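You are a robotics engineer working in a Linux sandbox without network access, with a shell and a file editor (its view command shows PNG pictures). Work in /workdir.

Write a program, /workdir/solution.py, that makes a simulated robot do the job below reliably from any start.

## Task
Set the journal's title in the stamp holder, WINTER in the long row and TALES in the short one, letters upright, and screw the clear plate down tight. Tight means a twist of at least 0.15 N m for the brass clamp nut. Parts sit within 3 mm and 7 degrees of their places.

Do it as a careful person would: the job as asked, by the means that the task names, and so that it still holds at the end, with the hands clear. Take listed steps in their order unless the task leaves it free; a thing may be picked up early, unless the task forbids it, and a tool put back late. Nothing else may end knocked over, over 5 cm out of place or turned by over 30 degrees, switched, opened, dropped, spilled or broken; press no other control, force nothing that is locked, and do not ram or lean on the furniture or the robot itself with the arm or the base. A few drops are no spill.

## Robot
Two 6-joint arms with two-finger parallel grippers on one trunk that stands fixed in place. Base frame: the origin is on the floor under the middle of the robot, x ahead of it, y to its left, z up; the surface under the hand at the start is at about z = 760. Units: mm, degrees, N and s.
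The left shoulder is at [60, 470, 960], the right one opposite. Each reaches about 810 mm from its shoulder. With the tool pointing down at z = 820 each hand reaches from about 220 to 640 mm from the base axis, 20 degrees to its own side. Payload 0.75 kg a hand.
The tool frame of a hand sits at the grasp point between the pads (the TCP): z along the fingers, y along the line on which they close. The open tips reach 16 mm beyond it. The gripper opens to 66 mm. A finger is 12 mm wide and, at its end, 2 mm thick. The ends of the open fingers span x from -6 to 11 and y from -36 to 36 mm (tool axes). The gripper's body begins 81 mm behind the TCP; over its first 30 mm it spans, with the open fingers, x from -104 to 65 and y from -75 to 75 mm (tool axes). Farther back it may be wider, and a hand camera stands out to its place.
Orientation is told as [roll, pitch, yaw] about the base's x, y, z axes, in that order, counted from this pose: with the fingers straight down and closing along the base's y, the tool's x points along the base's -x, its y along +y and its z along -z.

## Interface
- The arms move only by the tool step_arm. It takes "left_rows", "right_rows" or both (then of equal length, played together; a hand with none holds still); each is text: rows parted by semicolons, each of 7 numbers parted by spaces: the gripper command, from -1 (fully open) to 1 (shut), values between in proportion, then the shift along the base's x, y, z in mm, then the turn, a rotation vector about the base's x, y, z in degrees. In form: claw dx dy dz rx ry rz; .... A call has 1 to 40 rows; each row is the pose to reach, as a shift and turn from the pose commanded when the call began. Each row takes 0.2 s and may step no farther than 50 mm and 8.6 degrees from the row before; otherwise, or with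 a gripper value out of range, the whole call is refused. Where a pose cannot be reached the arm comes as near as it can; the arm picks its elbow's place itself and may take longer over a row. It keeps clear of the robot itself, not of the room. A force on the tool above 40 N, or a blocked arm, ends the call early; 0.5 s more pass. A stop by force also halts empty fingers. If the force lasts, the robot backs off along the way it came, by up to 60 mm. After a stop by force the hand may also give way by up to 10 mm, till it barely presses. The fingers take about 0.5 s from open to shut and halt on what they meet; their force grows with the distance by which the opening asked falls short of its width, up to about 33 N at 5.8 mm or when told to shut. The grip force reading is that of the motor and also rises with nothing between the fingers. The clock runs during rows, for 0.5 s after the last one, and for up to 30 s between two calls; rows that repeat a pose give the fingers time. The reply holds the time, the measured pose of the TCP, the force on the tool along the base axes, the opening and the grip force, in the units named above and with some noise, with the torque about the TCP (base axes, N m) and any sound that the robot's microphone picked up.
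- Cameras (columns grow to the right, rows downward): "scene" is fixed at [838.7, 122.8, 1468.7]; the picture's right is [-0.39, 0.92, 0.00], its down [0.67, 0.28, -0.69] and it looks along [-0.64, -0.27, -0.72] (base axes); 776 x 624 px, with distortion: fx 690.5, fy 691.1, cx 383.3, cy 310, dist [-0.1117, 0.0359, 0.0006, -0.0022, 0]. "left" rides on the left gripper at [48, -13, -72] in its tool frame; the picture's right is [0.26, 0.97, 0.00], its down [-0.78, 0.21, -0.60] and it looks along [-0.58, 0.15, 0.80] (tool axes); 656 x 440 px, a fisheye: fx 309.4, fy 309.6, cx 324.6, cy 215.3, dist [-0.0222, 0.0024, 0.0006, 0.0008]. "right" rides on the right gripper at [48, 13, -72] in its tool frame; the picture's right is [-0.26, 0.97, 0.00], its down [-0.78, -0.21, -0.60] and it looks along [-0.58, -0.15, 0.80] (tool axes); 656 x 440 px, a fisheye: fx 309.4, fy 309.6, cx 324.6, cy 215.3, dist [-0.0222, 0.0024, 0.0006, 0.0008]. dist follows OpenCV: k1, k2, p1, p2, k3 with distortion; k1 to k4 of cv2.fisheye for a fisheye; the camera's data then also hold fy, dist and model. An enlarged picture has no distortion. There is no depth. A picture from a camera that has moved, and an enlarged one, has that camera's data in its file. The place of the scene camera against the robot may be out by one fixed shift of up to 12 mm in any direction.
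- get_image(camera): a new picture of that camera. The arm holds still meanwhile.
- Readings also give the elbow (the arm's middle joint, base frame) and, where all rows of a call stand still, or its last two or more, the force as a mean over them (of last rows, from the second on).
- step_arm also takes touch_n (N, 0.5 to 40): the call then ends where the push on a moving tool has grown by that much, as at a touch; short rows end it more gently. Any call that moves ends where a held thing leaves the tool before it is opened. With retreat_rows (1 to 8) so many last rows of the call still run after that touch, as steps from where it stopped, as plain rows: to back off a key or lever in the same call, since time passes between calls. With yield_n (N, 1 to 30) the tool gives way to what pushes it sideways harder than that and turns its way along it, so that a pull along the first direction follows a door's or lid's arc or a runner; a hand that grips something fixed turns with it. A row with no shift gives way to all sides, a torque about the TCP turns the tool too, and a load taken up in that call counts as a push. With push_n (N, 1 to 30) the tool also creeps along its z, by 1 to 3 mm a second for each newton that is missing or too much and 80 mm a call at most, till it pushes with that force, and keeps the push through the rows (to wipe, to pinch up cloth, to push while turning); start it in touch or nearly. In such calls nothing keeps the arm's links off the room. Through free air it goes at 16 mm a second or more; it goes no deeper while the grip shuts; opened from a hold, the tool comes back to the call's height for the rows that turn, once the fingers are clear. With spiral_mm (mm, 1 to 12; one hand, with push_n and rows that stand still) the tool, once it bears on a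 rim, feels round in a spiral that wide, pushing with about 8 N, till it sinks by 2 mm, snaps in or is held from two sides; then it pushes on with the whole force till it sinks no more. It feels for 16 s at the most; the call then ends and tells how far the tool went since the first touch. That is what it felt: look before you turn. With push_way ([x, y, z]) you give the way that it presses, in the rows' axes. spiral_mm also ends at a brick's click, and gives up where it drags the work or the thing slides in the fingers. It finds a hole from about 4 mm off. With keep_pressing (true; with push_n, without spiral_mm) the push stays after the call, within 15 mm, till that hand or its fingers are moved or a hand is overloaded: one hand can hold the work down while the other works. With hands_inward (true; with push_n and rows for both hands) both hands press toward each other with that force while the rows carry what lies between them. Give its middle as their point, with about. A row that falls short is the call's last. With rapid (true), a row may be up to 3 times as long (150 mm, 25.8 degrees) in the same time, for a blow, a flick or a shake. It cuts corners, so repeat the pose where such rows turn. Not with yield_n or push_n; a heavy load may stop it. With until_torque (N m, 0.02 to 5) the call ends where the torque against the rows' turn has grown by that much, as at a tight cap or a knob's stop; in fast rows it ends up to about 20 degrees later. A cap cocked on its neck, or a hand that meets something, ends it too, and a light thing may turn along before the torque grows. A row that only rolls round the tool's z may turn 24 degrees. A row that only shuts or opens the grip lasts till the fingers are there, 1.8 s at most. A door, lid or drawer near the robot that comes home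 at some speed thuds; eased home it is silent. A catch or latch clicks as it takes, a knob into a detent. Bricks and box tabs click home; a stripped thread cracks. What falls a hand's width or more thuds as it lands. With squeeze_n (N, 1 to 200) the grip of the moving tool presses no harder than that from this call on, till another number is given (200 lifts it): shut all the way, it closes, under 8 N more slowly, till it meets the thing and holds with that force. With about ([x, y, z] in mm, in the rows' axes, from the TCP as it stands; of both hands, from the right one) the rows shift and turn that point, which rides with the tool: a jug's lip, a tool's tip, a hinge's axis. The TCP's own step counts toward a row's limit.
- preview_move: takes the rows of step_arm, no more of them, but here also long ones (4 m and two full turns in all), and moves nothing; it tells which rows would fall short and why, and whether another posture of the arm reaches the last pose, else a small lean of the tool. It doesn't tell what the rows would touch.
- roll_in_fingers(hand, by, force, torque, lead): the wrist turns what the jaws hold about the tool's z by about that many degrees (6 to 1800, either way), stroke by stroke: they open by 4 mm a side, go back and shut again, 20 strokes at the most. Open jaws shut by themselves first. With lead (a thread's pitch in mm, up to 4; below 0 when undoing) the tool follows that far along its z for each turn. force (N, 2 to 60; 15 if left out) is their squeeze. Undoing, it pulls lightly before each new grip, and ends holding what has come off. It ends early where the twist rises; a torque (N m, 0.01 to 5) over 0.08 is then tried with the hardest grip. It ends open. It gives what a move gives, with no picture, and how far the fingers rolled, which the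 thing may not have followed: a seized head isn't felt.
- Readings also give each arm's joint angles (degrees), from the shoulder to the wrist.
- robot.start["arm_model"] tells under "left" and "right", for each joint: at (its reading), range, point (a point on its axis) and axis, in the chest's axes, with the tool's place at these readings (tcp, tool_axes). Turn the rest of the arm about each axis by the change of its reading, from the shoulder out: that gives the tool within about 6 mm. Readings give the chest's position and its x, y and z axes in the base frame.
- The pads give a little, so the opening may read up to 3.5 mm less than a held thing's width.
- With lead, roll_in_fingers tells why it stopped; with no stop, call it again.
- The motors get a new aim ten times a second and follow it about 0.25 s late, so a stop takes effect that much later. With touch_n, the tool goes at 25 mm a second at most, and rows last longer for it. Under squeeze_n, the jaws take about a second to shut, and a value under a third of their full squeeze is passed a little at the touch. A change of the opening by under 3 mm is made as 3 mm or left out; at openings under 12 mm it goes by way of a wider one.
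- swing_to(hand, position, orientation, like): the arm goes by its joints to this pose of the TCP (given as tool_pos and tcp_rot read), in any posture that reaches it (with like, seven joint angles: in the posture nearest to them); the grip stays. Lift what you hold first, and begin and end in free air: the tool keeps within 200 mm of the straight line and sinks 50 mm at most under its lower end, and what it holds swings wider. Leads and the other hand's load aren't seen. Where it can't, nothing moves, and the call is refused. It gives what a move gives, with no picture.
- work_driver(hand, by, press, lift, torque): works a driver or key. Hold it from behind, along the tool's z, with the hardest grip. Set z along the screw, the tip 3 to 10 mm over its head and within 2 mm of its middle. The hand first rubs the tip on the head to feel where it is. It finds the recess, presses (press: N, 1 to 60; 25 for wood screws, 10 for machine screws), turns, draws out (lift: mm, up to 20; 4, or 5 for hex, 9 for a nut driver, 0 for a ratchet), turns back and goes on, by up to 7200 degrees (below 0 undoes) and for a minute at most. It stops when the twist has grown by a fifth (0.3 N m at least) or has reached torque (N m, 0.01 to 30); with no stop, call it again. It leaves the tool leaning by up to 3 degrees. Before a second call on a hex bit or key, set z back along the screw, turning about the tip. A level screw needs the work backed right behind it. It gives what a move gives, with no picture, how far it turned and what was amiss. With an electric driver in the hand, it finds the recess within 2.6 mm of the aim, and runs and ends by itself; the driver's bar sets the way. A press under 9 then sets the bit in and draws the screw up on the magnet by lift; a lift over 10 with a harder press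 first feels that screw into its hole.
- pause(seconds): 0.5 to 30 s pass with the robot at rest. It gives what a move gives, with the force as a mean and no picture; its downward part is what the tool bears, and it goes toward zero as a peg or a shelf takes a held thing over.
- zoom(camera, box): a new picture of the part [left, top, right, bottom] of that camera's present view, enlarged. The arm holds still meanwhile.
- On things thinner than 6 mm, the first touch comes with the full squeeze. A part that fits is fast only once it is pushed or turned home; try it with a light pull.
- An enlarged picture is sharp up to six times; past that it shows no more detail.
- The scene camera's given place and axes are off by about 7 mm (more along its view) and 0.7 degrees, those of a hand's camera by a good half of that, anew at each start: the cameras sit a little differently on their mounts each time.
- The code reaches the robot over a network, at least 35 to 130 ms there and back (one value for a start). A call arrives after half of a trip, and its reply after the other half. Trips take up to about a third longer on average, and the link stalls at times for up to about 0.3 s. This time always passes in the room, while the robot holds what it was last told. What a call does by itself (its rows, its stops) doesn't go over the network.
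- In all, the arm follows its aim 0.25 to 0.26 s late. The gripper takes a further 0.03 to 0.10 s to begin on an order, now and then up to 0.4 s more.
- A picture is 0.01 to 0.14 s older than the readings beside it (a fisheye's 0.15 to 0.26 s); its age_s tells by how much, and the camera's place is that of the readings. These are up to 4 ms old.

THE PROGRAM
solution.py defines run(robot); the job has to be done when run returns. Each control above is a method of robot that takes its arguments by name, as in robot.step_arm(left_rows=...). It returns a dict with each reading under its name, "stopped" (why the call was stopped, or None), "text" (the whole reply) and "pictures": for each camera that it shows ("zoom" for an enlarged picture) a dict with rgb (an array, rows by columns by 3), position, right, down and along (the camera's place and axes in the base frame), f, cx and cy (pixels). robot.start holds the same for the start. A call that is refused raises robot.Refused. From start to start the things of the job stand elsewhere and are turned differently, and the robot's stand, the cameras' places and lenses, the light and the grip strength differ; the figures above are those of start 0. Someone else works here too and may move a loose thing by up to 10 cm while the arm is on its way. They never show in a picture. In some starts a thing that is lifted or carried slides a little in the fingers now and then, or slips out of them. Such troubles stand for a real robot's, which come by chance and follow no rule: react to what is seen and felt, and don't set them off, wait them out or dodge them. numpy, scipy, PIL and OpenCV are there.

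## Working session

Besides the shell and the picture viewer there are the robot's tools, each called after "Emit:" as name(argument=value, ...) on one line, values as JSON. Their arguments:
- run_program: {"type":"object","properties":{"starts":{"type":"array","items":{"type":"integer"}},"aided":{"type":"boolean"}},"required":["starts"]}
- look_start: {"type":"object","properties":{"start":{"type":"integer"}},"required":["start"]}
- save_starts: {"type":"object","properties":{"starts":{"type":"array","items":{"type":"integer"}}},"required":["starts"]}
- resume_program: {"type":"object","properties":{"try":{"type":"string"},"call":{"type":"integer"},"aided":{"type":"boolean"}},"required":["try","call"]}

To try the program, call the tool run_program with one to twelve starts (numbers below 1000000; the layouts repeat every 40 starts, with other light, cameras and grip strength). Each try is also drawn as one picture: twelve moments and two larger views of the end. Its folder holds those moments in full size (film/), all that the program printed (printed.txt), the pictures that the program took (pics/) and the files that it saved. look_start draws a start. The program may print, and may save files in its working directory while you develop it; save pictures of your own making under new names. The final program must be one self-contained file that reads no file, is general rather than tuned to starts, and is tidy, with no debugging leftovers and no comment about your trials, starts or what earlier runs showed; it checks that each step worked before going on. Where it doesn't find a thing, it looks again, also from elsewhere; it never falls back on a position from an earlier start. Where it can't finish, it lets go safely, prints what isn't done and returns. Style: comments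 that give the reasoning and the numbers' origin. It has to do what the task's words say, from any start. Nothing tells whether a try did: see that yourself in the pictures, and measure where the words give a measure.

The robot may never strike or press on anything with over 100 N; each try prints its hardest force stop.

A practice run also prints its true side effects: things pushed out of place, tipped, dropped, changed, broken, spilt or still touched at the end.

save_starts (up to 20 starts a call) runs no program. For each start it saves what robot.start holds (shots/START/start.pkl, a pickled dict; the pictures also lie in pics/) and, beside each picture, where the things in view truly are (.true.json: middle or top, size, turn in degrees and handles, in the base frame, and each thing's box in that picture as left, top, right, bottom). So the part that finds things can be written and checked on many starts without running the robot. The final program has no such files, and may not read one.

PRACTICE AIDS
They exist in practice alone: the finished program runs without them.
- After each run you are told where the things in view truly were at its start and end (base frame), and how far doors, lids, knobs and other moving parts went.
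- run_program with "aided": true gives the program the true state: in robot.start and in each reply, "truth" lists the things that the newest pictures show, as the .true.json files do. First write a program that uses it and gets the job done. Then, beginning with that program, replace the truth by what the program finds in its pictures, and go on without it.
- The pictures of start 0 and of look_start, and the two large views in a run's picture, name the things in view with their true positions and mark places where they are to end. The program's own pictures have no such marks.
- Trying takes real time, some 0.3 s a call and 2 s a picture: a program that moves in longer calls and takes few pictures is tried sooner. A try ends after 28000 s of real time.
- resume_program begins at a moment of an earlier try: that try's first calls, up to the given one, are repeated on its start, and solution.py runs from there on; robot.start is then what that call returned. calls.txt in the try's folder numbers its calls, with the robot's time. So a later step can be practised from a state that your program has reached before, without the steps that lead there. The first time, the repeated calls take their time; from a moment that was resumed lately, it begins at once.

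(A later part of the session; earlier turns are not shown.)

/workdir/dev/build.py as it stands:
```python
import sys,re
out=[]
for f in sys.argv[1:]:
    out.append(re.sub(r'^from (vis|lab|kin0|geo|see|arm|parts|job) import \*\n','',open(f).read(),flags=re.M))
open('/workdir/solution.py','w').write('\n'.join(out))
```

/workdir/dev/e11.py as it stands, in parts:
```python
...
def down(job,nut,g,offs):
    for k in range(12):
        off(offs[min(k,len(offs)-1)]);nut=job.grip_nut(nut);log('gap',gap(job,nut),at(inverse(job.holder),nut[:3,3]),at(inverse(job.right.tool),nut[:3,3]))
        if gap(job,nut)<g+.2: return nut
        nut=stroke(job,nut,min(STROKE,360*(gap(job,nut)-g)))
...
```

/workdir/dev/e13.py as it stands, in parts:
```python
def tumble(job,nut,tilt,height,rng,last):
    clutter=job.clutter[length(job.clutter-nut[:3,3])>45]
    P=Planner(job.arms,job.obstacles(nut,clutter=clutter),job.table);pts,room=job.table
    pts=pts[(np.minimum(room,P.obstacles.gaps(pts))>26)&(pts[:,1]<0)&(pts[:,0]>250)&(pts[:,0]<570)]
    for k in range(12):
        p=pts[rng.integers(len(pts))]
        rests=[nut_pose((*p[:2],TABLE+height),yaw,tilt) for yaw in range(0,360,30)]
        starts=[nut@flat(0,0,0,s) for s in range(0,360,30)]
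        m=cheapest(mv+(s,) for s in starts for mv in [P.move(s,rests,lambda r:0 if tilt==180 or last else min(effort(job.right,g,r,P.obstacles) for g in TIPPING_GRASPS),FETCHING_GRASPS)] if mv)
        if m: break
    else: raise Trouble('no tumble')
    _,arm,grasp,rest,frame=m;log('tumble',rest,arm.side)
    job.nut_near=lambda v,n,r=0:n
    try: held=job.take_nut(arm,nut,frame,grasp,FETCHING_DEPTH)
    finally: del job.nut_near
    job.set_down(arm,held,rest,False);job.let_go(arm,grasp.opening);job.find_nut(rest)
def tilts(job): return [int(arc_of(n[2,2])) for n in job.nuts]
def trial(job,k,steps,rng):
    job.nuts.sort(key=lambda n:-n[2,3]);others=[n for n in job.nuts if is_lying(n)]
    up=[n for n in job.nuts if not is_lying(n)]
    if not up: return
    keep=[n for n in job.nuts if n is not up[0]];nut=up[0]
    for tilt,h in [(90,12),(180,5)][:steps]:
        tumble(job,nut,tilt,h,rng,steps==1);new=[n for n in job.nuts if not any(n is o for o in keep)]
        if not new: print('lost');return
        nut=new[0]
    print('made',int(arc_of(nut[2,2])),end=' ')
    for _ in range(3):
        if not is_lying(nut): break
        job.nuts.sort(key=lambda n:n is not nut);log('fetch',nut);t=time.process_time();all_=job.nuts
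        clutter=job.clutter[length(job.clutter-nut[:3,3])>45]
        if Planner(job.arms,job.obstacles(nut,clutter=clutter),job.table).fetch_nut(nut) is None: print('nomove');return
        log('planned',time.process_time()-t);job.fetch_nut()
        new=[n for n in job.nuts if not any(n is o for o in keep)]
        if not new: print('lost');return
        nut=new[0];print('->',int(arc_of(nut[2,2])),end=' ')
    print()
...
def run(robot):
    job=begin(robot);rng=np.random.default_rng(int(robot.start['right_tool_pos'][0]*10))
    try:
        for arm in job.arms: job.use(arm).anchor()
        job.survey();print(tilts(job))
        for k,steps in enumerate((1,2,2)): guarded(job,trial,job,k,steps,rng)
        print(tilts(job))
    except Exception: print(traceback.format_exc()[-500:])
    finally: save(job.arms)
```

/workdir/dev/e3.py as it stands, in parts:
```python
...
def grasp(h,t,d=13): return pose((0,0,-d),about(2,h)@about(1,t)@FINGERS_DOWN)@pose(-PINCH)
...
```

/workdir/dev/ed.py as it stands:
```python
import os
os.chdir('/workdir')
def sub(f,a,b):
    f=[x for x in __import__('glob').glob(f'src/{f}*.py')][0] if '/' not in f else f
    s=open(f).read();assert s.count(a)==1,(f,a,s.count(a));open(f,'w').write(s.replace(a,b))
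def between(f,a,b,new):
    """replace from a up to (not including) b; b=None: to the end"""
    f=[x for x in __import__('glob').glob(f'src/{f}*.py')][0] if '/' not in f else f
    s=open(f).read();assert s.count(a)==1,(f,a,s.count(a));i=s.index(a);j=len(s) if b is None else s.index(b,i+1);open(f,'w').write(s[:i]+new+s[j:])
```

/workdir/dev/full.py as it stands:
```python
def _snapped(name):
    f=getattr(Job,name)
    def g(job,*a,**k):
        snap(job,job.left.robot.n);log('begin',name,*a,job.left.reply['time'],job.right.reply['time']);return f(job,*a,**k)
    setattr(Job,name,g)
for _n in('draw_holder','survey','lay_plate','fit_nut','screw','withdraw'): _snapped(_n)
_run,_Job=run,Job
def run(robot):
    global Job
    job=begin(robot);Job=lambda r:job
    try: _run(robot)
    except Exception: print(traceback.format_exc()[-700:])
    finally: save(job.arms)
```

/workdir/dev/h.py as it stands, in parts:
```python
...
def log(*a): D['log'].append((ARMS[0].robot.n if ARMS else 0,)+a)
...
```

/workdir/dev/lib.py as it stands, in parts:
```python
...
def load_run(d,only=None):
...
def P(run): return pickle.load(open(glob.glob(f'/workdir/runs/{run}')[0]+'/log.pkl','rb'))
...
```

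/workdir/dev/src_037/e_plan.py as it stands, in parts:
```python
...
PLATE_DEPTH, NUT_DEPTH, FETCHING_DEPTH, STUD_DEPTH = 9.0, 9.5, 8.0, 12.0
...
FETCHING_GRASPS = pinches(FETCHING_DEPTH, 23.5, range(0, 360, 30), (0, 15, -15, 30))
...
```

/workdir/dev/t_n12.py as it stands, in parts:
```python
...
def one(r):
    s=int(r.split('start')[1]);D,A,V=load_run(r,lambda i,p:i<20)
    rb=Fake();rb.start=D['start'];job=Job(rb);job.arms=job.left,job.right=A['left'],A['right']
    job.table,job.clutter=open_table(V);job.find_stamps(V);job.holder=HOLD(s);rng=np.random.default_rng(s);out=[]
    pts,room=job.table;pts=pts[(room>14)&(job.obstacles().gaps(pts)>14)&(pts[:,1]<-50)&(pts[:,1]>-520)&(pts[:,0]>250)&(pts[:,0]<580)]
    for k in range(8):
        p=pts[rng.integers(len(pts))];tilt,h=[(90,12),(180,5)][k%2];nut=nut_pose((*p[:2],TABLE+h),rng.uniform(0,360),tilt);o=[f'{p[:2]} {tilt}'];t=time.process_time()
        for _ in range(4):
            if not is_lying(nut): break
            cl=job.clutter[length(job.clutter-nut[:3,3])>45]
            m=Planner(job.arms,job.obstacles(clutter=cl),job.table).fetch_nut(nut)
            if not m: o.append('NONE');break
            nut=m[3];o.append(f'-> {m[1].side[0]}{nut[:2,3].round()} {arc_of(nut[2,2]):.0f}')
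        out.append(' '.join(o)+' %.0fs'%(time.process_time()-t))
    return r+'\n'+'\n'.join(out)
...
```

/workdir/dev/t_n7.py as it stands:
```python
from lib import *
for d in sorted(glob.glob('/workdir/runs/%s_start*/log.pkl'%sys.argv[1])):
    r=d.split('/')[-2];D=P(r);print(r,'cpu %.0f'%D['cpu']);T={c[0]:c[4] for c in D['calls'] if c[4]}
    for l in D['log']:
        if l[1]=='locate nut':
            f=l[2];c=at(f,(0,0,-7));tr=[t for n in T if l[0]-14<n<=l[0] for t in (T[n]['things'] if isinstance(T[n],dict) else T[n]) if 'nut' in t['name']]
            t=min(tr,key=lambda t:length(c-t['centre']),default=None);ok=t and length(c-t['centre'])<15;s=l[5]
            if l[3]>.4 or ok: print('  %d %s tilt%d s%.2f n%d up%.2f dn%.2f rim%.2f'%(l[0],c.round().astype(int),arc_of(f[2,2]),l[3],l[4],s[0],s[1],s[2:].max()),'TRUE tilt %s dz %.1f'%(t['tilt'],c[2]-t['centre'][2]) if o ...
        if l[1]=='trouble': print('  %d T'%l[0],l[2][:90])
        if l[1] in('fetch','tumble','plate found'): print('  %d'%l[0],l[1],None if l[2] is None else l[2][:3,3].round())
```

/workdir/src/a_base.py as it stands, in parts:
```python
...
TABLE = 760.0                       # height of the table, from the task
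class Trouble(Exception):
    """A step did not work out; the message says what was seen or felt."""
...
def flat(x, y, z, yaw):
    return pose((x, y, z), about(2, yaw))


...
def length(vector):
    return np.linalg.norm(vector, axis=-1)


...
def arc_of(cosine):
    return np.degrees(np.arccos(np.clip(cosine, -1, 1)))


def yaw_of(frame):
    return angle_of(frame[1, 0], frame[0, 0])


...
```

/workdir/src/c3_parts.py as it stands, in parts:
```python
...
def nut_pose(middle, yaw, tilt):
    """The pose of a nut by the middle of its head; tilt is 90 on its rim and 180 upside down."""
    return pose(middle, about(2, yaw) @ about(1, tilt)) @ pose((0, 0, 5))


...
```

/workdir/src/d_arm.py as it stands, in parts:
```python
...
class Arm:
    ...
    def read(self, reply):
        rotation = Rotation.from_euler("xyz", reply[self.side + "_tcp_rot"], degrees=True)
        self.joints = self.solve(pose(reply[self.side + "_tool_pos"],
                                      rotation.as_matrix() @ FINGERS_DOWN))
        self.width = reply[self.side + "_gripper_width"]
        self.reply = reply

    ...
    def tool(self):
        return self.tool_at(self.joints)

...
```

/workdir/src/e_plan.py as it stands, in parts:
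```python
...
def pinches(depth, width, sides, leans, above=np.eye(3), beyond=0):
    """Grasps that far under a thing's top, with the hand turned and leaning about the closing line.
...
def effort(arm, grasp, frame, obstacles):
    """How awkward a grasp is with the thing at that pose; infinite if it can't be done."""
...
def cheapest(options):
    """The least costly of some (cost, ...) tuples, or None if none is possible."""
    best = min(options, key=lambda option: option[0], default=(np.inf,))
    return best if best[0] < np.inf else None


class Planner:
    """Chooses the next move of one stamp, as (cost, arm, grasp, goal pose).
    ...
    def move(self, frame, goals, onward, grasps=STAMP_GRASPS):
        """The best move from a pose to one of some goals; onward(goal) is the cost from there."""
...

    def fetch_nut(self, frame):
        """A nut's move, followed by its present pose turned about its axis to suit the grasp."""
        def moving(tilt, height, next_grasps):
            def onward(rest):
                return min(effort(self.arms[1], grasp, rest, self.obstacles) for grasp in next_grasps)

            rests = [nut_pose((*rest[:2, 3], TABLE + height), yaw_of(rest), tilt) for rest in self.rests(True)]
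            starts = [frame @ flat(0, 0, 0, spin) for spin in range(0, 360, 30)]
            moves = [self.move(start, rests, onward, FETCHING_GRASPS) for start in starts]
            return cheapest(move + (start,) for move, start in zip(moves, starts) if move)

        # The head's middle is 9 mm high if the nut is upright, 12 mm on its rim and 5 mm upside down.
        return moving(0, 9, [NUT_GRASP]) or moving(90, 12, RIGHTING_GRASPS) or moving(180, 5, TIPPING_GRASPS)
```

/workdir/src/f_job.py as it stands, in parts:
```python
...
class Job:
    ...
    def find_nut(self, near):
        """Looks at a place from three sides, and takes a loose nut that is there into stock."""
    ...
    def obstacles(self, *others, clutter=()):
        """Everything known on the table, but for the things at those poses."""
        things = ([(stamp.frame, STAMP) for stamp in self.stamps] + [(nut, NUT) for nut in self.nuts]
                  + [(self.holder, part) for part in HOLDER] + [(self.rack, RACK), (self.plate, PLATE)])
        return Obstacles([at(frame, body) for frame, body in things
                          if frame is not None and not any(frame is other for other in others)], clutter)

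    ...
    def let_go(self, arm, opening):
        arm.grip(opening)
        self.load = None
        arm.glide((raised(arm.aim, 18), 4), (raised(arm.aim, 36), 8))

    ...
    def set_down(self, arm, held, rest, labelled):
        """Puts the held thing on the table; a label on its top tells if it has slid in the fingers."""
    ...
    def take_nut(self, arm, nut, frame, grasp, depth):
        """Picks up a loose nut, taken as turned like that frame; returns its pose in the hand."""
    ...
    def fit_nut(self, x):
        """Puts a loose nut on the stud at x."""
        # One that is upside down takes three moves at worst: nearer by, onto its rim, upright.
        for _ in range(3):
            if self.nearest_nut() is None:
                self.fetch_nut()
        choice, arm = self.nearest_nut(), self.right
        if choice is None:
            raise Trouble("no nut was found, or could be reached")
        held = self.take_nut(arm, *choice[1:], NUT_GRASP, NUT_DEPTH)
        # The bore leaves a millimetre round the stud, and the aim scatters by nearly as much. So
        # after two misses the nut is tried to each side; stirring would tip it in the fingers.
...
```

```bash
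cd /workdir/dev; python3 - <<'E'
from ed import *
between('e_','    def fetch_nut',None,'''    def fetch_nut(self, frame):
        """A nut's move, followed by its present pose turned about its axis to suit the grasp."""
        def moving(tilt, height, next_grasps):
            def onward(rest):
                return min(effort(self.arms[1], grasp, rest, self.obstacles) for grasp in next_grasps)

            rests = [nut_pose((*rest[:2, 3], TABLE + height), yaw_of(rest), tilt) for rest in self.rests(True)]
            starts = [frame @ flat(0, 0, 0, spin) for spin in range(0, 360, 30)]
            moves = [self.move(start, rests, onward, FETCHING_GRASPS) for start in starts]
            return cheapest(move + (start,) for move, start in zip(moves, starts) if move)

        # The head's middle is 9 mm high if the nut is upright, 12 mm on its rim and 5 mm upside down.
        stages = [(0, 9, [NUT_GRASP]), (90, 12, RIGHTING_GRASPS)]
        if frame[2, 2] < -0.5:
            stages += [(90, 12, CARRYING_GRASPS), (180, 5, TIPPING_GRASPS)]
        return next(filter(None, itertools.starmap(moving, stages)), None)
''')
sub('f_','''        # One that is upside down takes three moves at worst: nearer by, onto its rim, upright.
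        for _ in range(3):''','''        # One that is upside down takes two quarter turns, and at worst a move to free room before each.
        for _ in range(4):''')
sub('dev/e13.py',"    for _ in range(3):\n        if not is_lying","    for _ in range(4):\n        if not is_lying")
sub('dev/e13.py',"def tumble(job,nut,tilt,height,rng,last):","BACK=pinches(7,23.5,(0,180),[-46.5,133.5],beyond=4.5)\ndef tumble(job,nut,tilt,height,rng,last):")
sub('dev/e13.py',"lambda r:0 if tilt==180 or last else min(effort(job.right,g,r,P.obstacles) for g in TIPPING_GRASPS),FETCHING_GRASPS)","lambda r:0 if tilt==180 or last else min(effort(job.right,g,r,P.obstacles) for g in TIPPING_GRASPS),FETCHING_GRASPS)")
sub('dev/e13.py',"for k in range(12):","for k in range(60):")
E
cd /workdir/dev; time python3 t_n12.py
```

```text
042_start402
[ 512. -168.] 90 -> r[ 304. -189.] 90 -> r[ 336. -136.] 0 1s
[ 496. -392.] 180 -> r[ 304. -179.] 90 -> r[ 304. -189.] 90 -> r[ 336. -136.] 0 4s
[ 368. -152.] 90 NONE 0s
[ 384. -360.] 180 -> r[ 304. -179.] 90 -> r[ 304. -189.] 90 -> r[ 336. -136.] 0 5s
[ 320. -104.] 90 -> r[ 304. -189.] 90 -> r[ 336. -136.] 0 3s
[ 464. -440.] 180 -> r[ 336. -136.] 180 -> r[ 304. -179.] 90 -> r[ 304. -189.] 90 -> r[ 336. -136.] 0 8s
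[288. -72.] 90 -> r[ 304. -189.] 90 -> r[ 336. -136.] 0 2s
[ 304. -232.] 180 -> r[ 304. -179.] 90 -> r[ 304. -189.] 90 -> r[ 336. -136.] 0 4s
042_start428
[ 560. -376.] 90 -> r[400. -45.] 90 -> r[336. -72.] 0 5s
[ 320. -184.] 180 -> r[ 400. -205.] 90 -> r[336. -72.] 0 2s
[ 352. -248.] 90 -> r[400. -45.] 90 -> r[336. -72.] 0 3s
[ 320. -344.] 180 NONE 0s
[ 416. -152.] 90 -> r[400. -45.] 90 -> r[336. -72.] 0 2s
[336. -88.] 180 -> r[ 400. -205.] 90 -> r[336. -72.] 0 2s
[ 352. -184.] 90 -> r[400. -45.] 90 -> r[336. -72.] 0 3s
[ 448. -104.] 180 -> r[ 400. -205.] 90 -> r[336. -72.] 0 2s
042_start433
[ 256. -376.] 90 NONE 0s
[ 384. -328.] 180 -> r[304. -67.] 90 -> r[304. -77.] 90 -> r[272. -72.] 0 4s
[368. -72.] 90 NONE 0s
[ 352. -136.] 180 -> r[304. -67.] 90 -> r[304. -77.] 90 -> r[272. -72.] 0 4s
[ 288. -440.] 90 -> r[304. -77.] 90 -> r[272. -72.] 0 1s
[ 256. -360.] 180 -> r[272. -72.] 180 -> r[304. -67.] 90 -> r[304. -77.] 90 -> r[272. -72.] 0 5s
[ 400. -488.] 90 -> r[304. -77.] 90 -> r[272. -72.] 0 2s
[ 352. -104.] 180 -> r[304. -67.] 90 -> r[304. -77.] 90 -> r[272. -72.] 0 4s
042_start411
[ 528. -392.] 90 -> r[304. -45.] 90 -> r[304. -40.] 0 2s
[ 576. -456.] 180 -> r[ 304. -195.] 90 -> r[304. -40.] 0 2s
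[ 352. -504.] 90 -> r[304. -45.] 90 -> r[304. -40.] 0 2s
[ 352. -152.] 180 -> r[ 304. -195.] 90 -> r[304. -40.] 0 2s
[ 320. -264.] 90 -> r[304. -45.] 90 -> r[304. -40.] 0 2s
[ 288. -136.] 180 -> r[ 304. -195.] 90 -> r[304. -40.] 0 2s
[ 336. -152.] 90 -> r[304. -45.] 90 -> r[304. -40.] 0 2s
[ 480. -312.] 180 -> r[ 304. -195.] 90 -> r[304. -40.] 0 2s
real	0m52.645s
user	1m40.925s
sys	0m0.479s
```

```bash
cd /workdir/dev; python3 - <<'E'
from ed import *
between('dev/e13.py','BACK=','def tilts','''def tumble(job,nut,stages,rng):
    clutter=job.clutter[length(job.clutter-nut[:3,3])>45]
    P=Planner(job.arms,job.obstacles(nut,clutter=clutter),job.table);spots=[r[:2,3] for r in P.rests(True)[::12]];rng.shuffle(spots)
    for tilt,h,nx in stages:
        rests=[nut_pose((*p,TABLE+h),yaw,tilt) for p in spots for yaw in range(0,360,30)]
        starts=[nut@flat(0,0,0,s) for s in range(0,360,30)]
        m=cheapest(mv+(s,) for s in starts for mv in [P.move(s,rests,lambda r:min(effort(job.right,g,r,P.obstacles) for g in nx),FETCHING_GRASPS)] if mv)
        if m: break
    else: raise Trouble('no tumble')
    _,arm,grasp,rest,frame=m;log('tumble',rest,arm.side)
    job.nut_near=lambda v,n,r=0:n
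    try: held=job.take_nut(arm,nut,frame,grasp,FETCHING_DEPTH)
    finally: del job.nut_near
    job.set_down(arm,held,rest,False);job.let_go(arm,grasp.opening);job.find_nut(rest)
''')
between('dev/e13.py','    for tilt,h in [(90,12)','        if not new: print','''    for _ in range(4):
        now=round(arc_of(nut[2,2])/90)
        if now==steps: break
        tumble(job,nut,[(180,5,FETCHING_GRASPS),(90,12,TIPPING_GRASPS)] if now==1 else [(90,12,FETCHING_GRASPS),(0,9,RIGHTING_GRASPS)],rng);new=[n for n in job.nuts if not any(n is o for o in keep)]
''')
sub('dev/e13.py','enumerate((1,2,2))','enumerate((1,2))')
E
cd /workdir/dev; python3 build.py ../src/*.py h.py e13.py
```

```text
(no output)
```

Emit:
run_program(starts=[402,411,428,433], aided=true)

```text
start 402: the program ran to its end; ended at 1060 s after 413 calls; force stops 0; side effects: none; picture: runs/043_start402/film.png
truly, at the start (base frame, mm): letter a stamp middle [412.0, 162.0, 787.0], turned -85.0 degrees; letter e stamp middle [417.0, 94.0, 787.0], turned -85.0 degrees; letter e stamp middle [420.0, 60.0, 787.0], turned -85.0 degrees; letter i stamp middle [366.0, 158.0, 787.0], turned -85.0 degrees; letter l stamp middle [475.0, 52.0, 781.0], turned -162.0 degrees; letter n stamp middle [372.0, 91.0, 787.0], turned -85.0 degrees; letter r stamp middle [320.0, 155.0, 787.0], turned -85.0 degrees; letter s stamp middle [323.0, 121.0, 787.0], turned -85.0 degrees; letter t stamp middle [326.0, 87.0, 787.0], turned -85.0 degrees; letter t stamp middle [328.0, 53.0, 787.0], turned -85.0 degrees; letter w stamp middle [318.0, -12.0, 781.0], turned 8.0 degrees; clear clamp plate middle [387.0, -356.0, 779.0], turned -88.0 degrees; brass clamp nut middle [460.0, -359.0, 767.0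], turned -91.0 degrees; brass clamp nut middle [317.0, -443.0, 775.0], turned 80.0 degrees; stamp holder middle [440.0, -140.0, 793.0], turned -90.0 degrees; letter o stamp middle [374.0, 57.0, 787.0], turned -85.0 degrees
truly, at the end (base frame, mm): letter a stamp middle [412.0, 162.0, 787.0], turned -85.0 degrees; letter e stamp middle [417.0, 94.0, 787.0], turned -85.0 degrees; letter e stamp middle [420.0, 60.0, 787.0], turned -85.0 degrees; letter i stamp middle [366.0, 158.0, 787.0], turned -85.0 degrees; letter l stamp middle [475.0, 52.0, 781.0], turned -162.0 degrees; letter n stamp middle [372.0, 91.0, 787.0], turned -85.0 degrees; letter r stamp middle [320.0, 155.0, 787.0], turned -85.0 degrees; letter s stamp middle [323.0, 121.0, 787.0], turned -85.0 degrees; letter t stamp middle [326.0, 87.0, 787.0], turned -85.0 degrees; letter t stamp middle [328.0, 53.0, 787.0], turned -85.0 degrees; letter w stamp middle [318.0, -12.0, 781.0], turned 8.0 degrees; clear clamp plate middle [387.0, -356.0, 779.0], turned -88.0 degrees; brass clamp nut middle [460.0, -359.0, 767.0], turned -91.0 degrees; brass clamp nut middle [311.0, -215.0, 767.0], turned -162.0 degrees; small parts board middle [359.0, -357.0, 768.0], turned -88.0 degrees; stamp holder middle [440.0, -140.0, 793.0], turned -90.0 degrees
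truly, parts that move: journal cover turns from 0 (shut) to 192 (open) degrees: -0 at the start, -0 to -0 on the way, -0 at the end; third journal page turns from 0 (shut) to 178 (open) degrees: -0 at the start, -0 to -0 on the way, -0 at the end; front leaf of the bethlehem card turns from 0 (shut) to 180 (open) degrees: -0 at the start, -0 to -0 on the way, -0 at the end; front leaf of the blue best-wishes card turns from 0 (shut) to 180 (open) degrees: -0 at the start, -0 to -0 on the way, -0 at the end
[0, 0]
made 0 
made 0 
[0, 0]

start 411: the program ran to its end; ended at 1058 s after 436 calls; force stops 0; side effects: none; picture: runs/043_start411/film.png
truly, at the start (base frame, mm): letter a stamp middle [416.0, 153.0, 787.0], turned -90.0 degrees; letter e stamp middle [449.0, 102.0, 781.0], turned -132.0 degrees; letter e stamp middle [476.0, 58.0, 781.0], turned 51.0 degrees; letter i stamp middle [370.0, 153.0, 787.0], turned -90.0 degrees; letter l stamp middle [370.0, 119.0, 787.0], turned -90.0 degrees; letter n stamp middle [370.0, 85.0, 787.0], turned -90.0 degrees; letter r stamp middle [324.0, 153.0, 787.0], turned -90.0 degrees; letter s stamp middle [324.0, 119.0, 787.0], turned -90.0 degrees; letter t stamp middle [324.0, 85.0, 787.0], turned -90.0 degrees; letter t stamp middle [324.0, 51.0, 787.0], turned -90.0 degrees; letter w stamp middle [324.0, 17.0, 787.0], turned -90.0 degrees; clear clamp plate middle [363.0, -375.0, 779.0], turned -69.0 degrees; brass clamp nut middle [466.0, -342.0, 767.0], turned 75.0 degrees; brass clamp nut middle [474.0, -422.0, 767.0], turned -31.0 degrees; letter d stamp middle [416.0, 119.0, 787.0], turned -90.0 degrees; letter o stamp middle [370.0, 51.0, 787.0], turned -90.0 degrees
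truly, at the end (base frame, mm): letter a stamp middle [416.0, 153.0, 787.0], turned -90.0 degrees; letter e stamp middle [449.0, 102.0, 781.0], turned -132.0 degrees; letter e stamp middle [476.0, 58.0, 781.0], turned 51.0 degrees; letter i stamp middle [370.0, 153.0, 787.0], turned -90.0 degrees; letter l stamp middle [370.0, 119.0, 787.0], turned -90.0 degrees; letter n stamp middle [370.0, 85.0, 787.0], turned -90.0 degrees; letter r stamp middle [324.0, 153.0, 787.0], turned -90.0 degrees; letter s stamp middle [324.0, 119.0, 787.0], turned -90.0 degrees; letter t stamp middle [324.0, 85.0, 787.0], turned -90.0 degrees; letter t stamp middle [324.0, 51.0, 787.0], turned -90.0 degrees; letter w stamp middle [324.0, 17.0, 787.0], turned -90.0 degrees; clear clamp plate middle [363.0, -375.0, 779.0], turned -69.0 degrees; brass clamp nut middle [304.0, -84.0, 767.0], turned -178.0 degrees; brass clamp nut middle [304.0, -36.0, 767.0], turned -69.0 degrees; letter p stamp middle [370.0, 17.0, 787.0], turned -90.0 degrees; stamp holder middle [440.0, -140.0, 793.0], turned -90.0 degrees
truly, parts that move: journal cover turns from 0 (shut) to 192 (open) degrees: -0 at the start, -0 to -0 on the way, -0 at the end; third journal page turns from 0 (shut) to 178 (open) degrees: -0 at the start, -0 to -0 on the way, -0 at the end; front leaf of the bethlehem card turns from 0 (shut) to 180 (open) degrees: -0 at the start, -0 to -0 on the way, -0 at the end; flap of the cream envelope turns from 0 (shut) to 180 (open) degrees: 0.3 at the start, 0.3 to 0.3 on the way, 0.3 at the end
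[0, 0]
made 89 -> 0 
made 89 -> 89 -> 0 
[0, 0]

start 428: the program ran to its end; ended at 945 s after 392 calls; force stops 0; side effects: none; picture: runs/043_start428/film.png
truly, at the start (base frame, mm): letter a stamp middle [516.0, 153.0, 787.0], turned -90.0 degrees; letter e stamp middle [547.0, 152.0, 781.0], turned 3.0 degrees; letter e stamp middle [594.0, 59.0, 781.0], turned -58.0 degrees; letter i stamp middle [470.0, 153.0, 787.0], turned -90.0 degrees; letter l stamp middle [470.0, 119.0, 787.0], turned -90.0 degrees; letter n stamp middle [556.0, 65.0, 781.0], turned 66.0 degrees; letter r stamp middle [424.0, 153.0, 787.0], turned -90.0 degrees; letter s stamp middle [424.0, 119.0, 787.0], turned -90.0 degrees; letter t stamp middle [424.0, 85.0, 787.0], turned -90.0 degrees; letter t stamp middle [424.0, 51.0, 787.0], turned -90.0 degrees; letter w stamp middle [424.0, 17.0, 787.0], turned -90.0 degrees; clear clamp plate middle [472.0, -368.0, 779.0], turned -90.0 degrees; brass clamp nut middle [404.0, -451.0, 775.0], turned 137.0 degrees; brass clamp nut middle [547.0, -408.0, 767.0], turned 116.0 degrees; letter o stamp middle [470.0, 51.0, 787.0], turned -90.0 degrees; letter stand middle [470.0, 85.0, 768.0], turned -90.0 degrees
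truly, at the end (base frame, mm): letter a stamp middle [516.0, 153.0, 787.0], turned -90.0 degrees; letter e stamp middle [547.0, 152.0, 781.0], turned 3.0 degrees; letter e stamp middle [594.0, 59.0, 781.0], turned -58.0 degrees; letter i stamp middle [470.0, 153.0, 787.0], turned -90.0 degrees; letter l stamp middle [470.0, 119.0, 787.0], turned -90.0 degrees; letter n stamp middle [556.0, 65.0, 781.0], turned 66.0 degrees; letter r stamp middle [424.0, 153.0, 787.0], turned -90.0 degrees; letter s stamp middle [424.0, 119.0, 787.0], turned -90.0 degrees; letter t stamp middle [424.0, 85.0, 787.0], turned -90.0 degrees; letter t stamp middle [424.0, 51.0, 787.0], turned -90.0 degrees; letter w stamp middle [424.0, 17.0, 787.0], turned -90.0 degrees; clear clamp plate middle [472.0, -368.0, 779.0], turned -90.0 degrees; brass clamp nut middle [333.0, -57.0, 767.0], turned -158.0 degrees; brass clamp nut middle [547.0, -408.0, 767.0], turned 116.0 degrees; letter p stamp middle [470.0, 17.0, 787.0], turned -90.0 degrees; letter o stamp middle [470.0, 51.0, 787.0], turned -90.0 degrees
truly, parts that move: journal cover turns from 0 (shut) to 192 (open) degrees: -0 at the start, -0 to -0 on the way, -0 at the end
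[0, 0]
made 89 -> 0 
made 179 -> 90 -> 90 -> 0 
[0, 0]

start 433: the program ran to its end; ended at 890 s after 365 calls; force stops 0; side effects: none; picture: runs/043_start433/film.png
truly, at the start (base frame, mm): letter a stamp middle [416.0, 203.0, 787.0], turned -90.0 degrees; letter e stamp middle [469.0, 132.0, 781.0], turned -101.0 degrees; letter e stamp middle [461.0, 105.0, 781.0], turned 92.0 degrees; letter i stamp middle [370.0, 203.0, 787.0], turned -90.0 degrees; letter l stamp middle [446.0, 211.0, 781.0], turned 71.0 degrees; letter n stamp middle [370.0, 135.0, 787.0], turned -90.0 degrees; letter r stamp middle [324.0, 203.0, 787.0], turned -90.0 degrees; letter s stamp middle [324.0, 169.0, 787.0], turned -90.0 degrees; letter t stamp middle [500.0, 114.0, 781.0], turned -40.0 degrees; letter t stamp middle [324.0, 101.0, 787.0], turned -90.0 degrees; letter w stamp middle [349.0, -19.0, 781.0], turned -24.0 degrees; clear clamp plate middle [393.0, -320.0, 779.0], turned -88.0 degrees; brass clamp nut middle [474.0, -328.0, 767.0], turned -157.0 degrees; brass clamp nut middle [309.0, -307.0, 775.0], turned -31.0 degrees; letter o stamp middle [370.0, 101.0, 787.0], turned -90.0 degrees; letter d stamp middle [416.0, 169.0, 787.0], turned -90.0 degrees
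truly, at the end (base frame, mm): letter a stamp middle [416.0, 203.0, 787.0], turned -90.0 degrees; letter e stamp middle [469.0, 132.0, 781.0], turned -101.0 degrees; letter e stamp middle [461.0, 105.0, 781.0], turned 92.0 degrees; letter i stamp middle [370.0, 203.0, 787.0], turned -90.0 degrees; letter l stamp middle [446.0, 211.0, 781.0], turned 71.0 degrees; letter n stamp middle [370.0, 135.0, 787.0], turned -90.0 degrees; letter r stamp middle [324.0, 203.0, 787.0], turned -90.0 degrees; letter s stamp middle [324.0, 169.0, 787.0], turned -90.0 degrees; letter t stamp middle [500.0, 114.0, 781.0], turned -40.0 degrees; letter t stamp middle [324.0, 101.0, 787.0], turned -90.0 degrees; letter w stamp middle [349.0, -19.0, 781.0], turned -24.0 degrees; clear clamp plate middle [393.0, -320.0, 779.0], turned -88.0 degrees; brass clamp nut middle [306.0, -21.0, 771.0], turned 180.0 degrees; brass clamp nut middle [273.0, -73.0, 767.0], turned 56.0 degrees; front leaf of the blue best-wishes card middle [740.0, -356.0, 763.0], turned to -0.0 degrees (shut 0.0, open 180.0); front leaf of the birthday card middle [754.0, -343.0, 765.0], turned to -0.0 degrees (shut 0.0, open 180.0)
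truly, parts that move: journal cover turns from 0 (shut) to 192 (open) degrees: -0 at the start, -0 to -0 on the way, -0 at the end; front leaf of the bethlehem card turns from 0 (shut) to 180 (open) degrees: -0 at the start, -0 to -0 on the way, -0 at the end; front leaf of the blue best-wishes card turns from 0 (shut) to 180 (open) degrees: -0 at the start, -0 to -0 on the way, -0 at the end; front leaf of the birthday card turns from 0 (shut) to 180 (open) degrees: -0 at the start, -0 to -0 on the way, -0 at the end
[0, 0]
made 89 -> 0 
T no tumble
[0, 89]
```

```bash
cd /workdir/dev; cp solution_037.py ../solution.py; rm -rf src_043; cp -r ../src src_043; python3 t_n7.py 043 | grep -v FALSE | cut -c1-100 | head -30; python3 - <<'E'
from lib import *
for d in sorted(glob.glob('/workdir/runs/043_start*/log.pkl')):
    r=d.split('/')[-2];D=P(r)
    F=[(round(length(np.array(c[2]['right_ft_force'])),1),c[0],c[5][1:3]) for c in D['calls'] if 'right_ft_force' in c[2]];F.sort(reverse=True);print(r,F[:3])
    print('  widths',[c[2]['right_gripper_width'] for c in D['calls'] if c[5][:2]==['grip','shut']])
E
```

```text
043_start402 cpu 165
  93 [ 452 -359  765] tilt0 s0.76 n182 up0.76 dn0.45 rim0.43 TRUE tilt 0 dz -1.7
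  103 [ 309 -443  775] tilt0 s0.74 n177 up0.74 dn0.49 rim0.40 TRUE tilt 0 dz 0.2
  136 tumble [ 336. -136.  774.]
  169 [ 335 -136  766] tilt0 s0.68 n163 up0.68 dn0.45 rim0.40 TRUE tilt 0 dz -0.5
  169 tumble [ 336. -168.  774.]
  204 [ 337 -168  768] tilt0 s0.71 n171 up0.71 dn0.43 rim0.44 TRUE tilt 0 dz 0.7
  204 tumble [ 336. -200.  774.]
  239 [ 336 -201  768] tilt0 s0.67 n160 up0.67 dn0.39 rim0.41 TRUE tilt 0 dz 0.9
  239 tumble [ 336. -136.  774.]
  275 [ 338 -135  768] tilt0 s0.78 n187 up0.78 dn0.46 rim0.43 TRUE tilt 0 dz 0.5
  275 tumble [ 336. -200.  774.]
  311 [ 338 -199  767] tilt0 s0.69 n166 up0.69 dn0.47 rim0.40 TRUE tilt 0 dz 0.1
  311 tumble [ 336. -168.  774.]
  345 [ 338 -167  766] tilt0 s0.81 n195 up0.81 dn0.53 rim0.42 TRUE tilt 0 dz -0.7
  345 tumble [ 304. -216.  774.]
  378 [ 305 -216  768] tilt0 s0.74 n177 up0.74 dn0.44 rim0.41 TRUE tilt 0 dz 0.6
  378 tumble [ 304. -216.  774.]
  413 [ 304 -216  768] tilt0 s0.72 n174 up0.72 dn0.39 rim0.44 TRUE tilt 0 dz 1.4
043_start411 cpu 97
  104 [ 468 -342  768] tilt0 s0.68 n164 up0.68 dn0.42 rim0.44 TRUE tilt 0 dz 1.3
  114 [ 477 -422  770] tilt0 s0.65 n156 up0.65 dn0.36 rim0.43 TRUE tilt 0 dz 2.5
  126 tumble [ 272. -120.  774.]
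  160 [ 273 -119  767] tilt0 s0.67 n161 up0.67 dn0.42 rim0.47 TRUE tilt 0 dz -0.4
  160 tumble [304. -77. 772.]
  198 [308 -66 771] tilt89 s0.66 n112 up0.32 dn0.26 rim0.66 TRUE tilt 90 dz 0.0
  198 fetch [308. -73. 772.]
  232 [306 -34 765] tilt0 s0.63 n152 up0.63 dn0.42 rim0.40 TRUE tilt 0 dz -1.8
  232 tumble [ 336. -104.  774.]
  268 [ 336 -104  767] tilt0 s0.68 n164 up0.68 dn0.41 rim0.44 TRUE tilt 0 dz -0.5
043_start402 [(np.float64(17.7), 129, ['travel', 'find_nut']), (np.float64(16.5), 399, ['lower', 'set_down']), (np.float64(15.5), 297, ['lower', 'set_down'])]
  widths [22.6, 22.9, 22.1, 22.9, 22.1, 22.4, 22.1, 22.1]
043_start411 [(np.float64(21.7), 123, ['travel', 'find_nut']), (np.float64(17.2), 86, ['travel', 'find_nut']), (np.float64(14.1), 87, ['travel', 'find_nut'])]
  widths [22.3, 22.3, 22.7, 22.0, 22.0, 22.7, 23.0, 22.7, 23.0]
043_start428 [(np.float64(18.1), 82, ['travel', 'find_holder']), (np.float64(18.1), 78, ['travel', 'find_holder']), (np.float64(17.1), 49, ['travel', 'scan'])]
  widths [22.6, 23.0, 23.0, 23.0, 23.0, 23.0, 23.0, 23.0]
043_start433 [(np.float64(22.8), 362, ['travel', 'find_nut']), (np.float64(20.0), 298, ['travel', 'scan']), (np.float64(17.7), 123, ['travel', 'find_nut'])]
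  widths [22.8, 22.8, 22.2]
```

```bash
cd /workdir/dev; cat > t_fz.py <<'E'
from lib import *
rows=[]
for d in sorted(glob.glob('/workdir/runs/03[0149]_start*/log.pkl')+glob.glob('/workdir/runs/04[13]_start*/log.pkl')):
    r=d.split('/')[-2]
    try: D,A,_=load_run(r,lambda i,p:False)
    except Exception: continue
    for c in D['calls']:
        n,k,rep,t,_,w,aim=c[:7]
        if k=='step_arm' and len(w)>2 and w[1] in('settle','lower') and w[0]=='glide':
            for s in A:
                if s+'_ft_force' in rep and aim[s] is not None:
                    A[s].read(rep);b=A[s].tool[2,3]-aim[s][2,3]
                    rows.append((w[1],w[2],rep[s+'_ft_force'][2],round(b,1),r,n,s,round(A[s].joints[2]),round(aim[s][2,3])))
S=[x for x in rows if x[0]=='settle'];print(len(S));S=[x for x in S if x[3]>1.5];S.sort(key=lambda x:-x[2]);print(*S[:10],sep='\n')
L=[x for x in rows if x[0]=='lower' and x[3]>2 and x[2]>12];import collections;print(collections.Counter(x[1] for x in L));print(*[x for x in L if x[1] in('reach_down','centre_on')][:10],sep='\n')
print(*sorted([x for x in L if x[1]=='insert'],key=lambda x:x[3])[:8],sep='\n')
E
python3 t_fz.py
```

```text
7166
('settle', 'reach_down', 2.2, np.float64(8.4), '031_start148', 1204, 'right', 32, 863)
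('settle', 'centre_on', 1.7, np.float64(2.1), '034_start174', 728, 'left', 125, 960)
('settle', 'insert', 1.5, np.float64(2.0), '034_start173', 170, 'left', 125, 960)
('settle', 'insert', 1.4, np.float64(2.1), '031_start147', 103, 'left', 125, 960)
('settle', 'insert', 1.4, np.float64(1.6), '031_start153', 186, 'left', 125, 960)
('settle', 'reach_down', 1.3, np.float64(1.9), '030_start115', 853, 'left', 123, 960)
('settle', 'reach_down', 1.3, np.float64(5.9), '031_start147', 295, 'right', 43, 824)
('settle', 'centre_on', 1.3, np.float64(2.1), '034_start174', 649, 'left', 125, 960)
('settle', 'centre_on', 1.3, np.float64(2.1), '034_start174', 770, 'left', 125, 960)
('settle', 'settle', 1.3, np.float64(3.1), '039_start353', 1073, 'right', 45, 842)
Counter({'set_down': 11, 'fit_nut': 8, 'withdraw': 8, 'insert': 1})

('lower', 'insert', 12.7, np.float64(7.4), '031_start129', 436, 'right', 105, 809)
```

```bash
cd /workdir/dev; cat t_off.py t_n3.py final.py; cat ../src/c2_holder.py
```

```text
# practice only: aim the first nut 2 mm aside, so that it comes down on the stud's tip
_settle=Arm.settle
def settle(a,goal,*r,**k):
    if sys._getframe(1).f_code.co_name=='fit_nut' and not D.get('aside'):
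        D['aside']=1;ang=np.radians(90*(a.robot.n%4));d=2.0*np.array([np.cos(ang),np.sin(ang),0]);log('aside',d)
        g=sys._getframe(1).f_locals['goal'];g[:3,3]+=d;goal=pose(d)@goal
    return _settle(a,goal,*r,**k)
Arm.settle=settle
from lib import *
for d in sorted(glob.glob('/workdir/runs/%s_start*/log.pkl'%sys.argv[1])):
    r=d.split('/')[-2];D=P(r);o=[]
    for l in D['log']:
        if l[1]=='nut left': o.append('[%d] L%.1f g%.1f r%d %s'%(l[0],l[2],l[3],l[4],l[5][:2,3].round(1)))
        if l[1]=='aside': o.append('aside%s'%l[2][:2].round())
        if l[1]=='trouble': o.append('[%d] T:%s'%(l[0],l[2][:24]))
    print(r,*o,sep=' | ')
"""Builds the final solution.py: src without the NOTE lines."""
import glob,re
parts=[re.sub(r'^ *NOTE\(.*\)\n','',open(f).read(),flags=re.M).strip('\n') for f in sorted(glob.glob('/workdir/src/*.py'))]
open('/workdir/solution.py','w').write('\n\n\n'.join(parts)+'\n')
# ---------------------------------------------------------------- the holder

# The holder's frame lies on the table under its middle, x in reading direction and
# y toward the long row, at the back. All sizes are measured on its pictures.
PITCH, ROW, POCKET = 17.1, 18.0, 7.3       # pocket spacing, rows' offset, half a pocket
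FLOOR, RAILS, STUD_TOP = 8.0, 26.0, 67.5
STUD_X = 75.2
TYPE_HIGH, PLATE_HIGH, NUT_HIGH = 50.0, 56.0, 70.0     # tops of the parts in their places
TITLE = [(letter, (index - (len(word) - 1) / 2) * PITCH, y)
         for word, y in (("WINTER", ROW), ("TALES", -ROW)) for index, letter in enumerate(word)]
BY_CHANCE = 3                       # so many stamps of a row of the rack have the title's spacing
STUDS = [corners((x - 3, x + 3), (-3, 3), (6, STUD_TOP)) for x in (-STUD_X, STUD_X)]
HOLDER = [corners((-95, 95), (-45, 45), (0, 8)), corners((-62, 62), (-34, 34), (0, RAILS))] + STUDS


def holder_creases():
    """Edges of the chamfers round the pockets; the channel column numbers their kinds."""
    rows = []
    for kind, (y, z) in enumerate([(34, 24.5), (32.5, 26), (26.8, 26), (25.3, 24.5), (10.7, 24.5), (9.2, 26)]):
        for side in (0, 1):
            line = (-1) ** side * y
            rows.append(edge((-60, line, z), (60, line, z), (0, 1, 0), 2 * kind + side, 3))
    for kind, (x, z) in enumerate([(POCKET, 23.5), (-POCKET, 23.5), (8.5, 24.7), (-8.5, 24.7)]):
        for _, middle, y in TITLE:
            rows.append(edge((middle + x, y - 6, z), (middle + x, y + 6, z), (1, 0, 0), 12 + kind, 2))
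    for kind, (x, z) in enumerate([(62, 23.5), (-62, 23.5), (60.8, 24.7), (-60.8, 24.7)]):
        for y in (ROW, -ROW):
            rows.append(edge((x, y - 6, z), (x, y + 6, z), (1, 0, 0), 16 + kind, 1))
    return np.vstack(rows)


CREASES = holder_creases()


def holder_pattern(x, y):
    """Dark pockets in a brown block on a grey base."""
    block, base = within(x, y, 62, 34), within(x, y, 95, 45)
    pockets = sum(within(x - px, y - py, POCKET, POCKET) for _, px, py in TITLE)
    return -0.3 * base - 0.4 * block - 0.6 * pockets, 0.5 * block - 0.15 * base


def spot_holder(views, middle, half):
    grid, maps, _ = plan_view(views, middle, half, 2.0, TABLE + RAILS - 4)
    frame, score = best_match(grid, maps[:2], holder_pattern, 100, range(0, 360, 4))
    return raised(frame, 4 - RAILS), score


def holder_under(stamps):
    """The holder's pose if more of the stamps stand as in the title than may by chance, else None."""
    def pairs(frame):
        return [((x, y, TYPE_HIGH), stamp.frame[:3, 3]) for letter, x, y in TITLE for stamp in stamps
                if stamp.letter == letter and apart(frame @ pose((x, y, 0)), stamp.frame) < 7]

    best = max((pairs(stamp.frame @ flat(0, 0, 0, yaw) @ pose((-x, -y, -TYPE_HIGH)))
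                for stamp, (letter, x, y), yaw in itertools.product(stamps, TITLE, (0, 180))
                if stamp.letter == letter), key=len, default=[])
    if len(best) <= BY_CHANCE:
        return None
    places, seen = np.array(best).swapaxes(0, 1)
    (x, y, _), (u, v, _) = (places - places.mean(0)).T, (seen - seen.mean(0)).T
    yaw = angle_of(x @ v - y @ u, x @ u + y @ v)
    return flat(*seen.mean(0)[:2], TABLE + TYPE_HIGH, yaw) @ pose(-places.mean(0))


def is_covered(views, frame):
    """Whether the plate is on: the brown rail between the rows is 0.2 in RED, under the plate -0.05."""
    rail = at(frame, corners(range(-48, 49, 4), (-3, 0, 3), [RAILS]))[None]
    stamps = [at(frame, STAMP + (x, y, TYPE_HIGH)) for _, x, y in TITLE]
    reds = [[1]]
    for view in views:
        shown = sample(view.hidden | view.mask(stamps), view.pixels(rail), 1) == 0
        reds.append(view.values(RED, rail)[shown] - view.arm.cast[RED])
    return np.median(np.concatenate(reds)) < 0.05


def best_move(score, reach, heights):
    """The move (x, y, z, yaw) of up to reach mm that scores highest; z only if heights is set."""
    def best(move, *spans):
        return max((move + step for step in np.array(list(itertools.product(*spans)))), key=score)

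    shifts, move = np.arange(-reach, reach + 0.1, 0.5), np.zeros(4)
    for _ in range(2):
        move = best(move, [0], shifts, [0], 0.7 * shifts)
        move = best(move, shifts, shifts, [0], [0])
    for step in (0.4, 0.4, 0.2, 0.2, 0.1, 0.1):
        near = np.array([-step, 0, step])
        move = best(move, near, near, 2 * near if heights else [0], near)
    return move


def fit_holder(views, frame, reach, title, covers):
    """Refines the holder's pose by its creases and by the part of the title that is set.

    Returns the pose, or None if the holder is not there.
    """
    bodies = [at(frame, stud) for stud in STUDS] + [at(frame, STAMP + (x, y, TYPE_HIGH)) for _, x, y in title]
    crease_sights, label_sights, grid = [], [], LABEL_GRID[::2, ::2]
    for view in views:
        hidden = view.hidden | view.mask(covers)
        pixels, normals = project_edges(view, frame, CREASES)
        shown = sample(cv2.dilate(hidden | view.mask(bodies), disc(8)), pixels[None], 1)[0] == 0
        if shown.any():
            crease_sights.append((view, np.log(view.channels[LIGHT]), CREASES[shown], normals[shown]))
        for letter, x, y in title:
            points = grid + (x, y, TYPE_HIGH)
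            if not sample(hidden, view.pixels(at(frame, points)), 1).any():
                label_sights.append((view, points, normalised(printed(letter, grid))))

    def contrast(moved):
        # Which side of a crease is brighter depends on the light, but is the same for
        # all creases of one kind. So slopes are summed by kind before their sign is dropped.
        total = 0
        for view, light, creases, normals in crease_sights:
            pixels = view.pixels(at(moved, creases[:, :3]))
            after, before = sample(light, np.array([pixels + normals, pixels - normals]))
            total += abs(np.bincount(creases[:, 9].astype(int), np.clip(after - before, -0.15, 0.15))).sum()
        return total / max(sum(len(sight[2]) for sight in crease_sights), 1)

    def likeness(moved):
        return sum(pattern @ normalised(view.values(LIGHT, at(moved, points)))
                   for view, points, pattern in label_sights) / max(len(label_sights), 2)

    def score(move):
        return 10 * contrast(frame @ flat(*move)) + likeness(frame @ flat(*move))

    found = frame @ flat(*best_move(score, reach, len(views) > 1))
    NOTE("holder", contrast(found), likeness(found), len(label_sights), inverse(frame) @ found)
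    # In place the contrast is about 0.1 and the likeness 0.9.
    return found if contrast(found) > 0.06 or likeness(found) > 0.7 else None
```

```bash
cd /workdir/dev; python3 build.py ../src/*.py h.py full.py t_off.py
```

```text
(no output)
```

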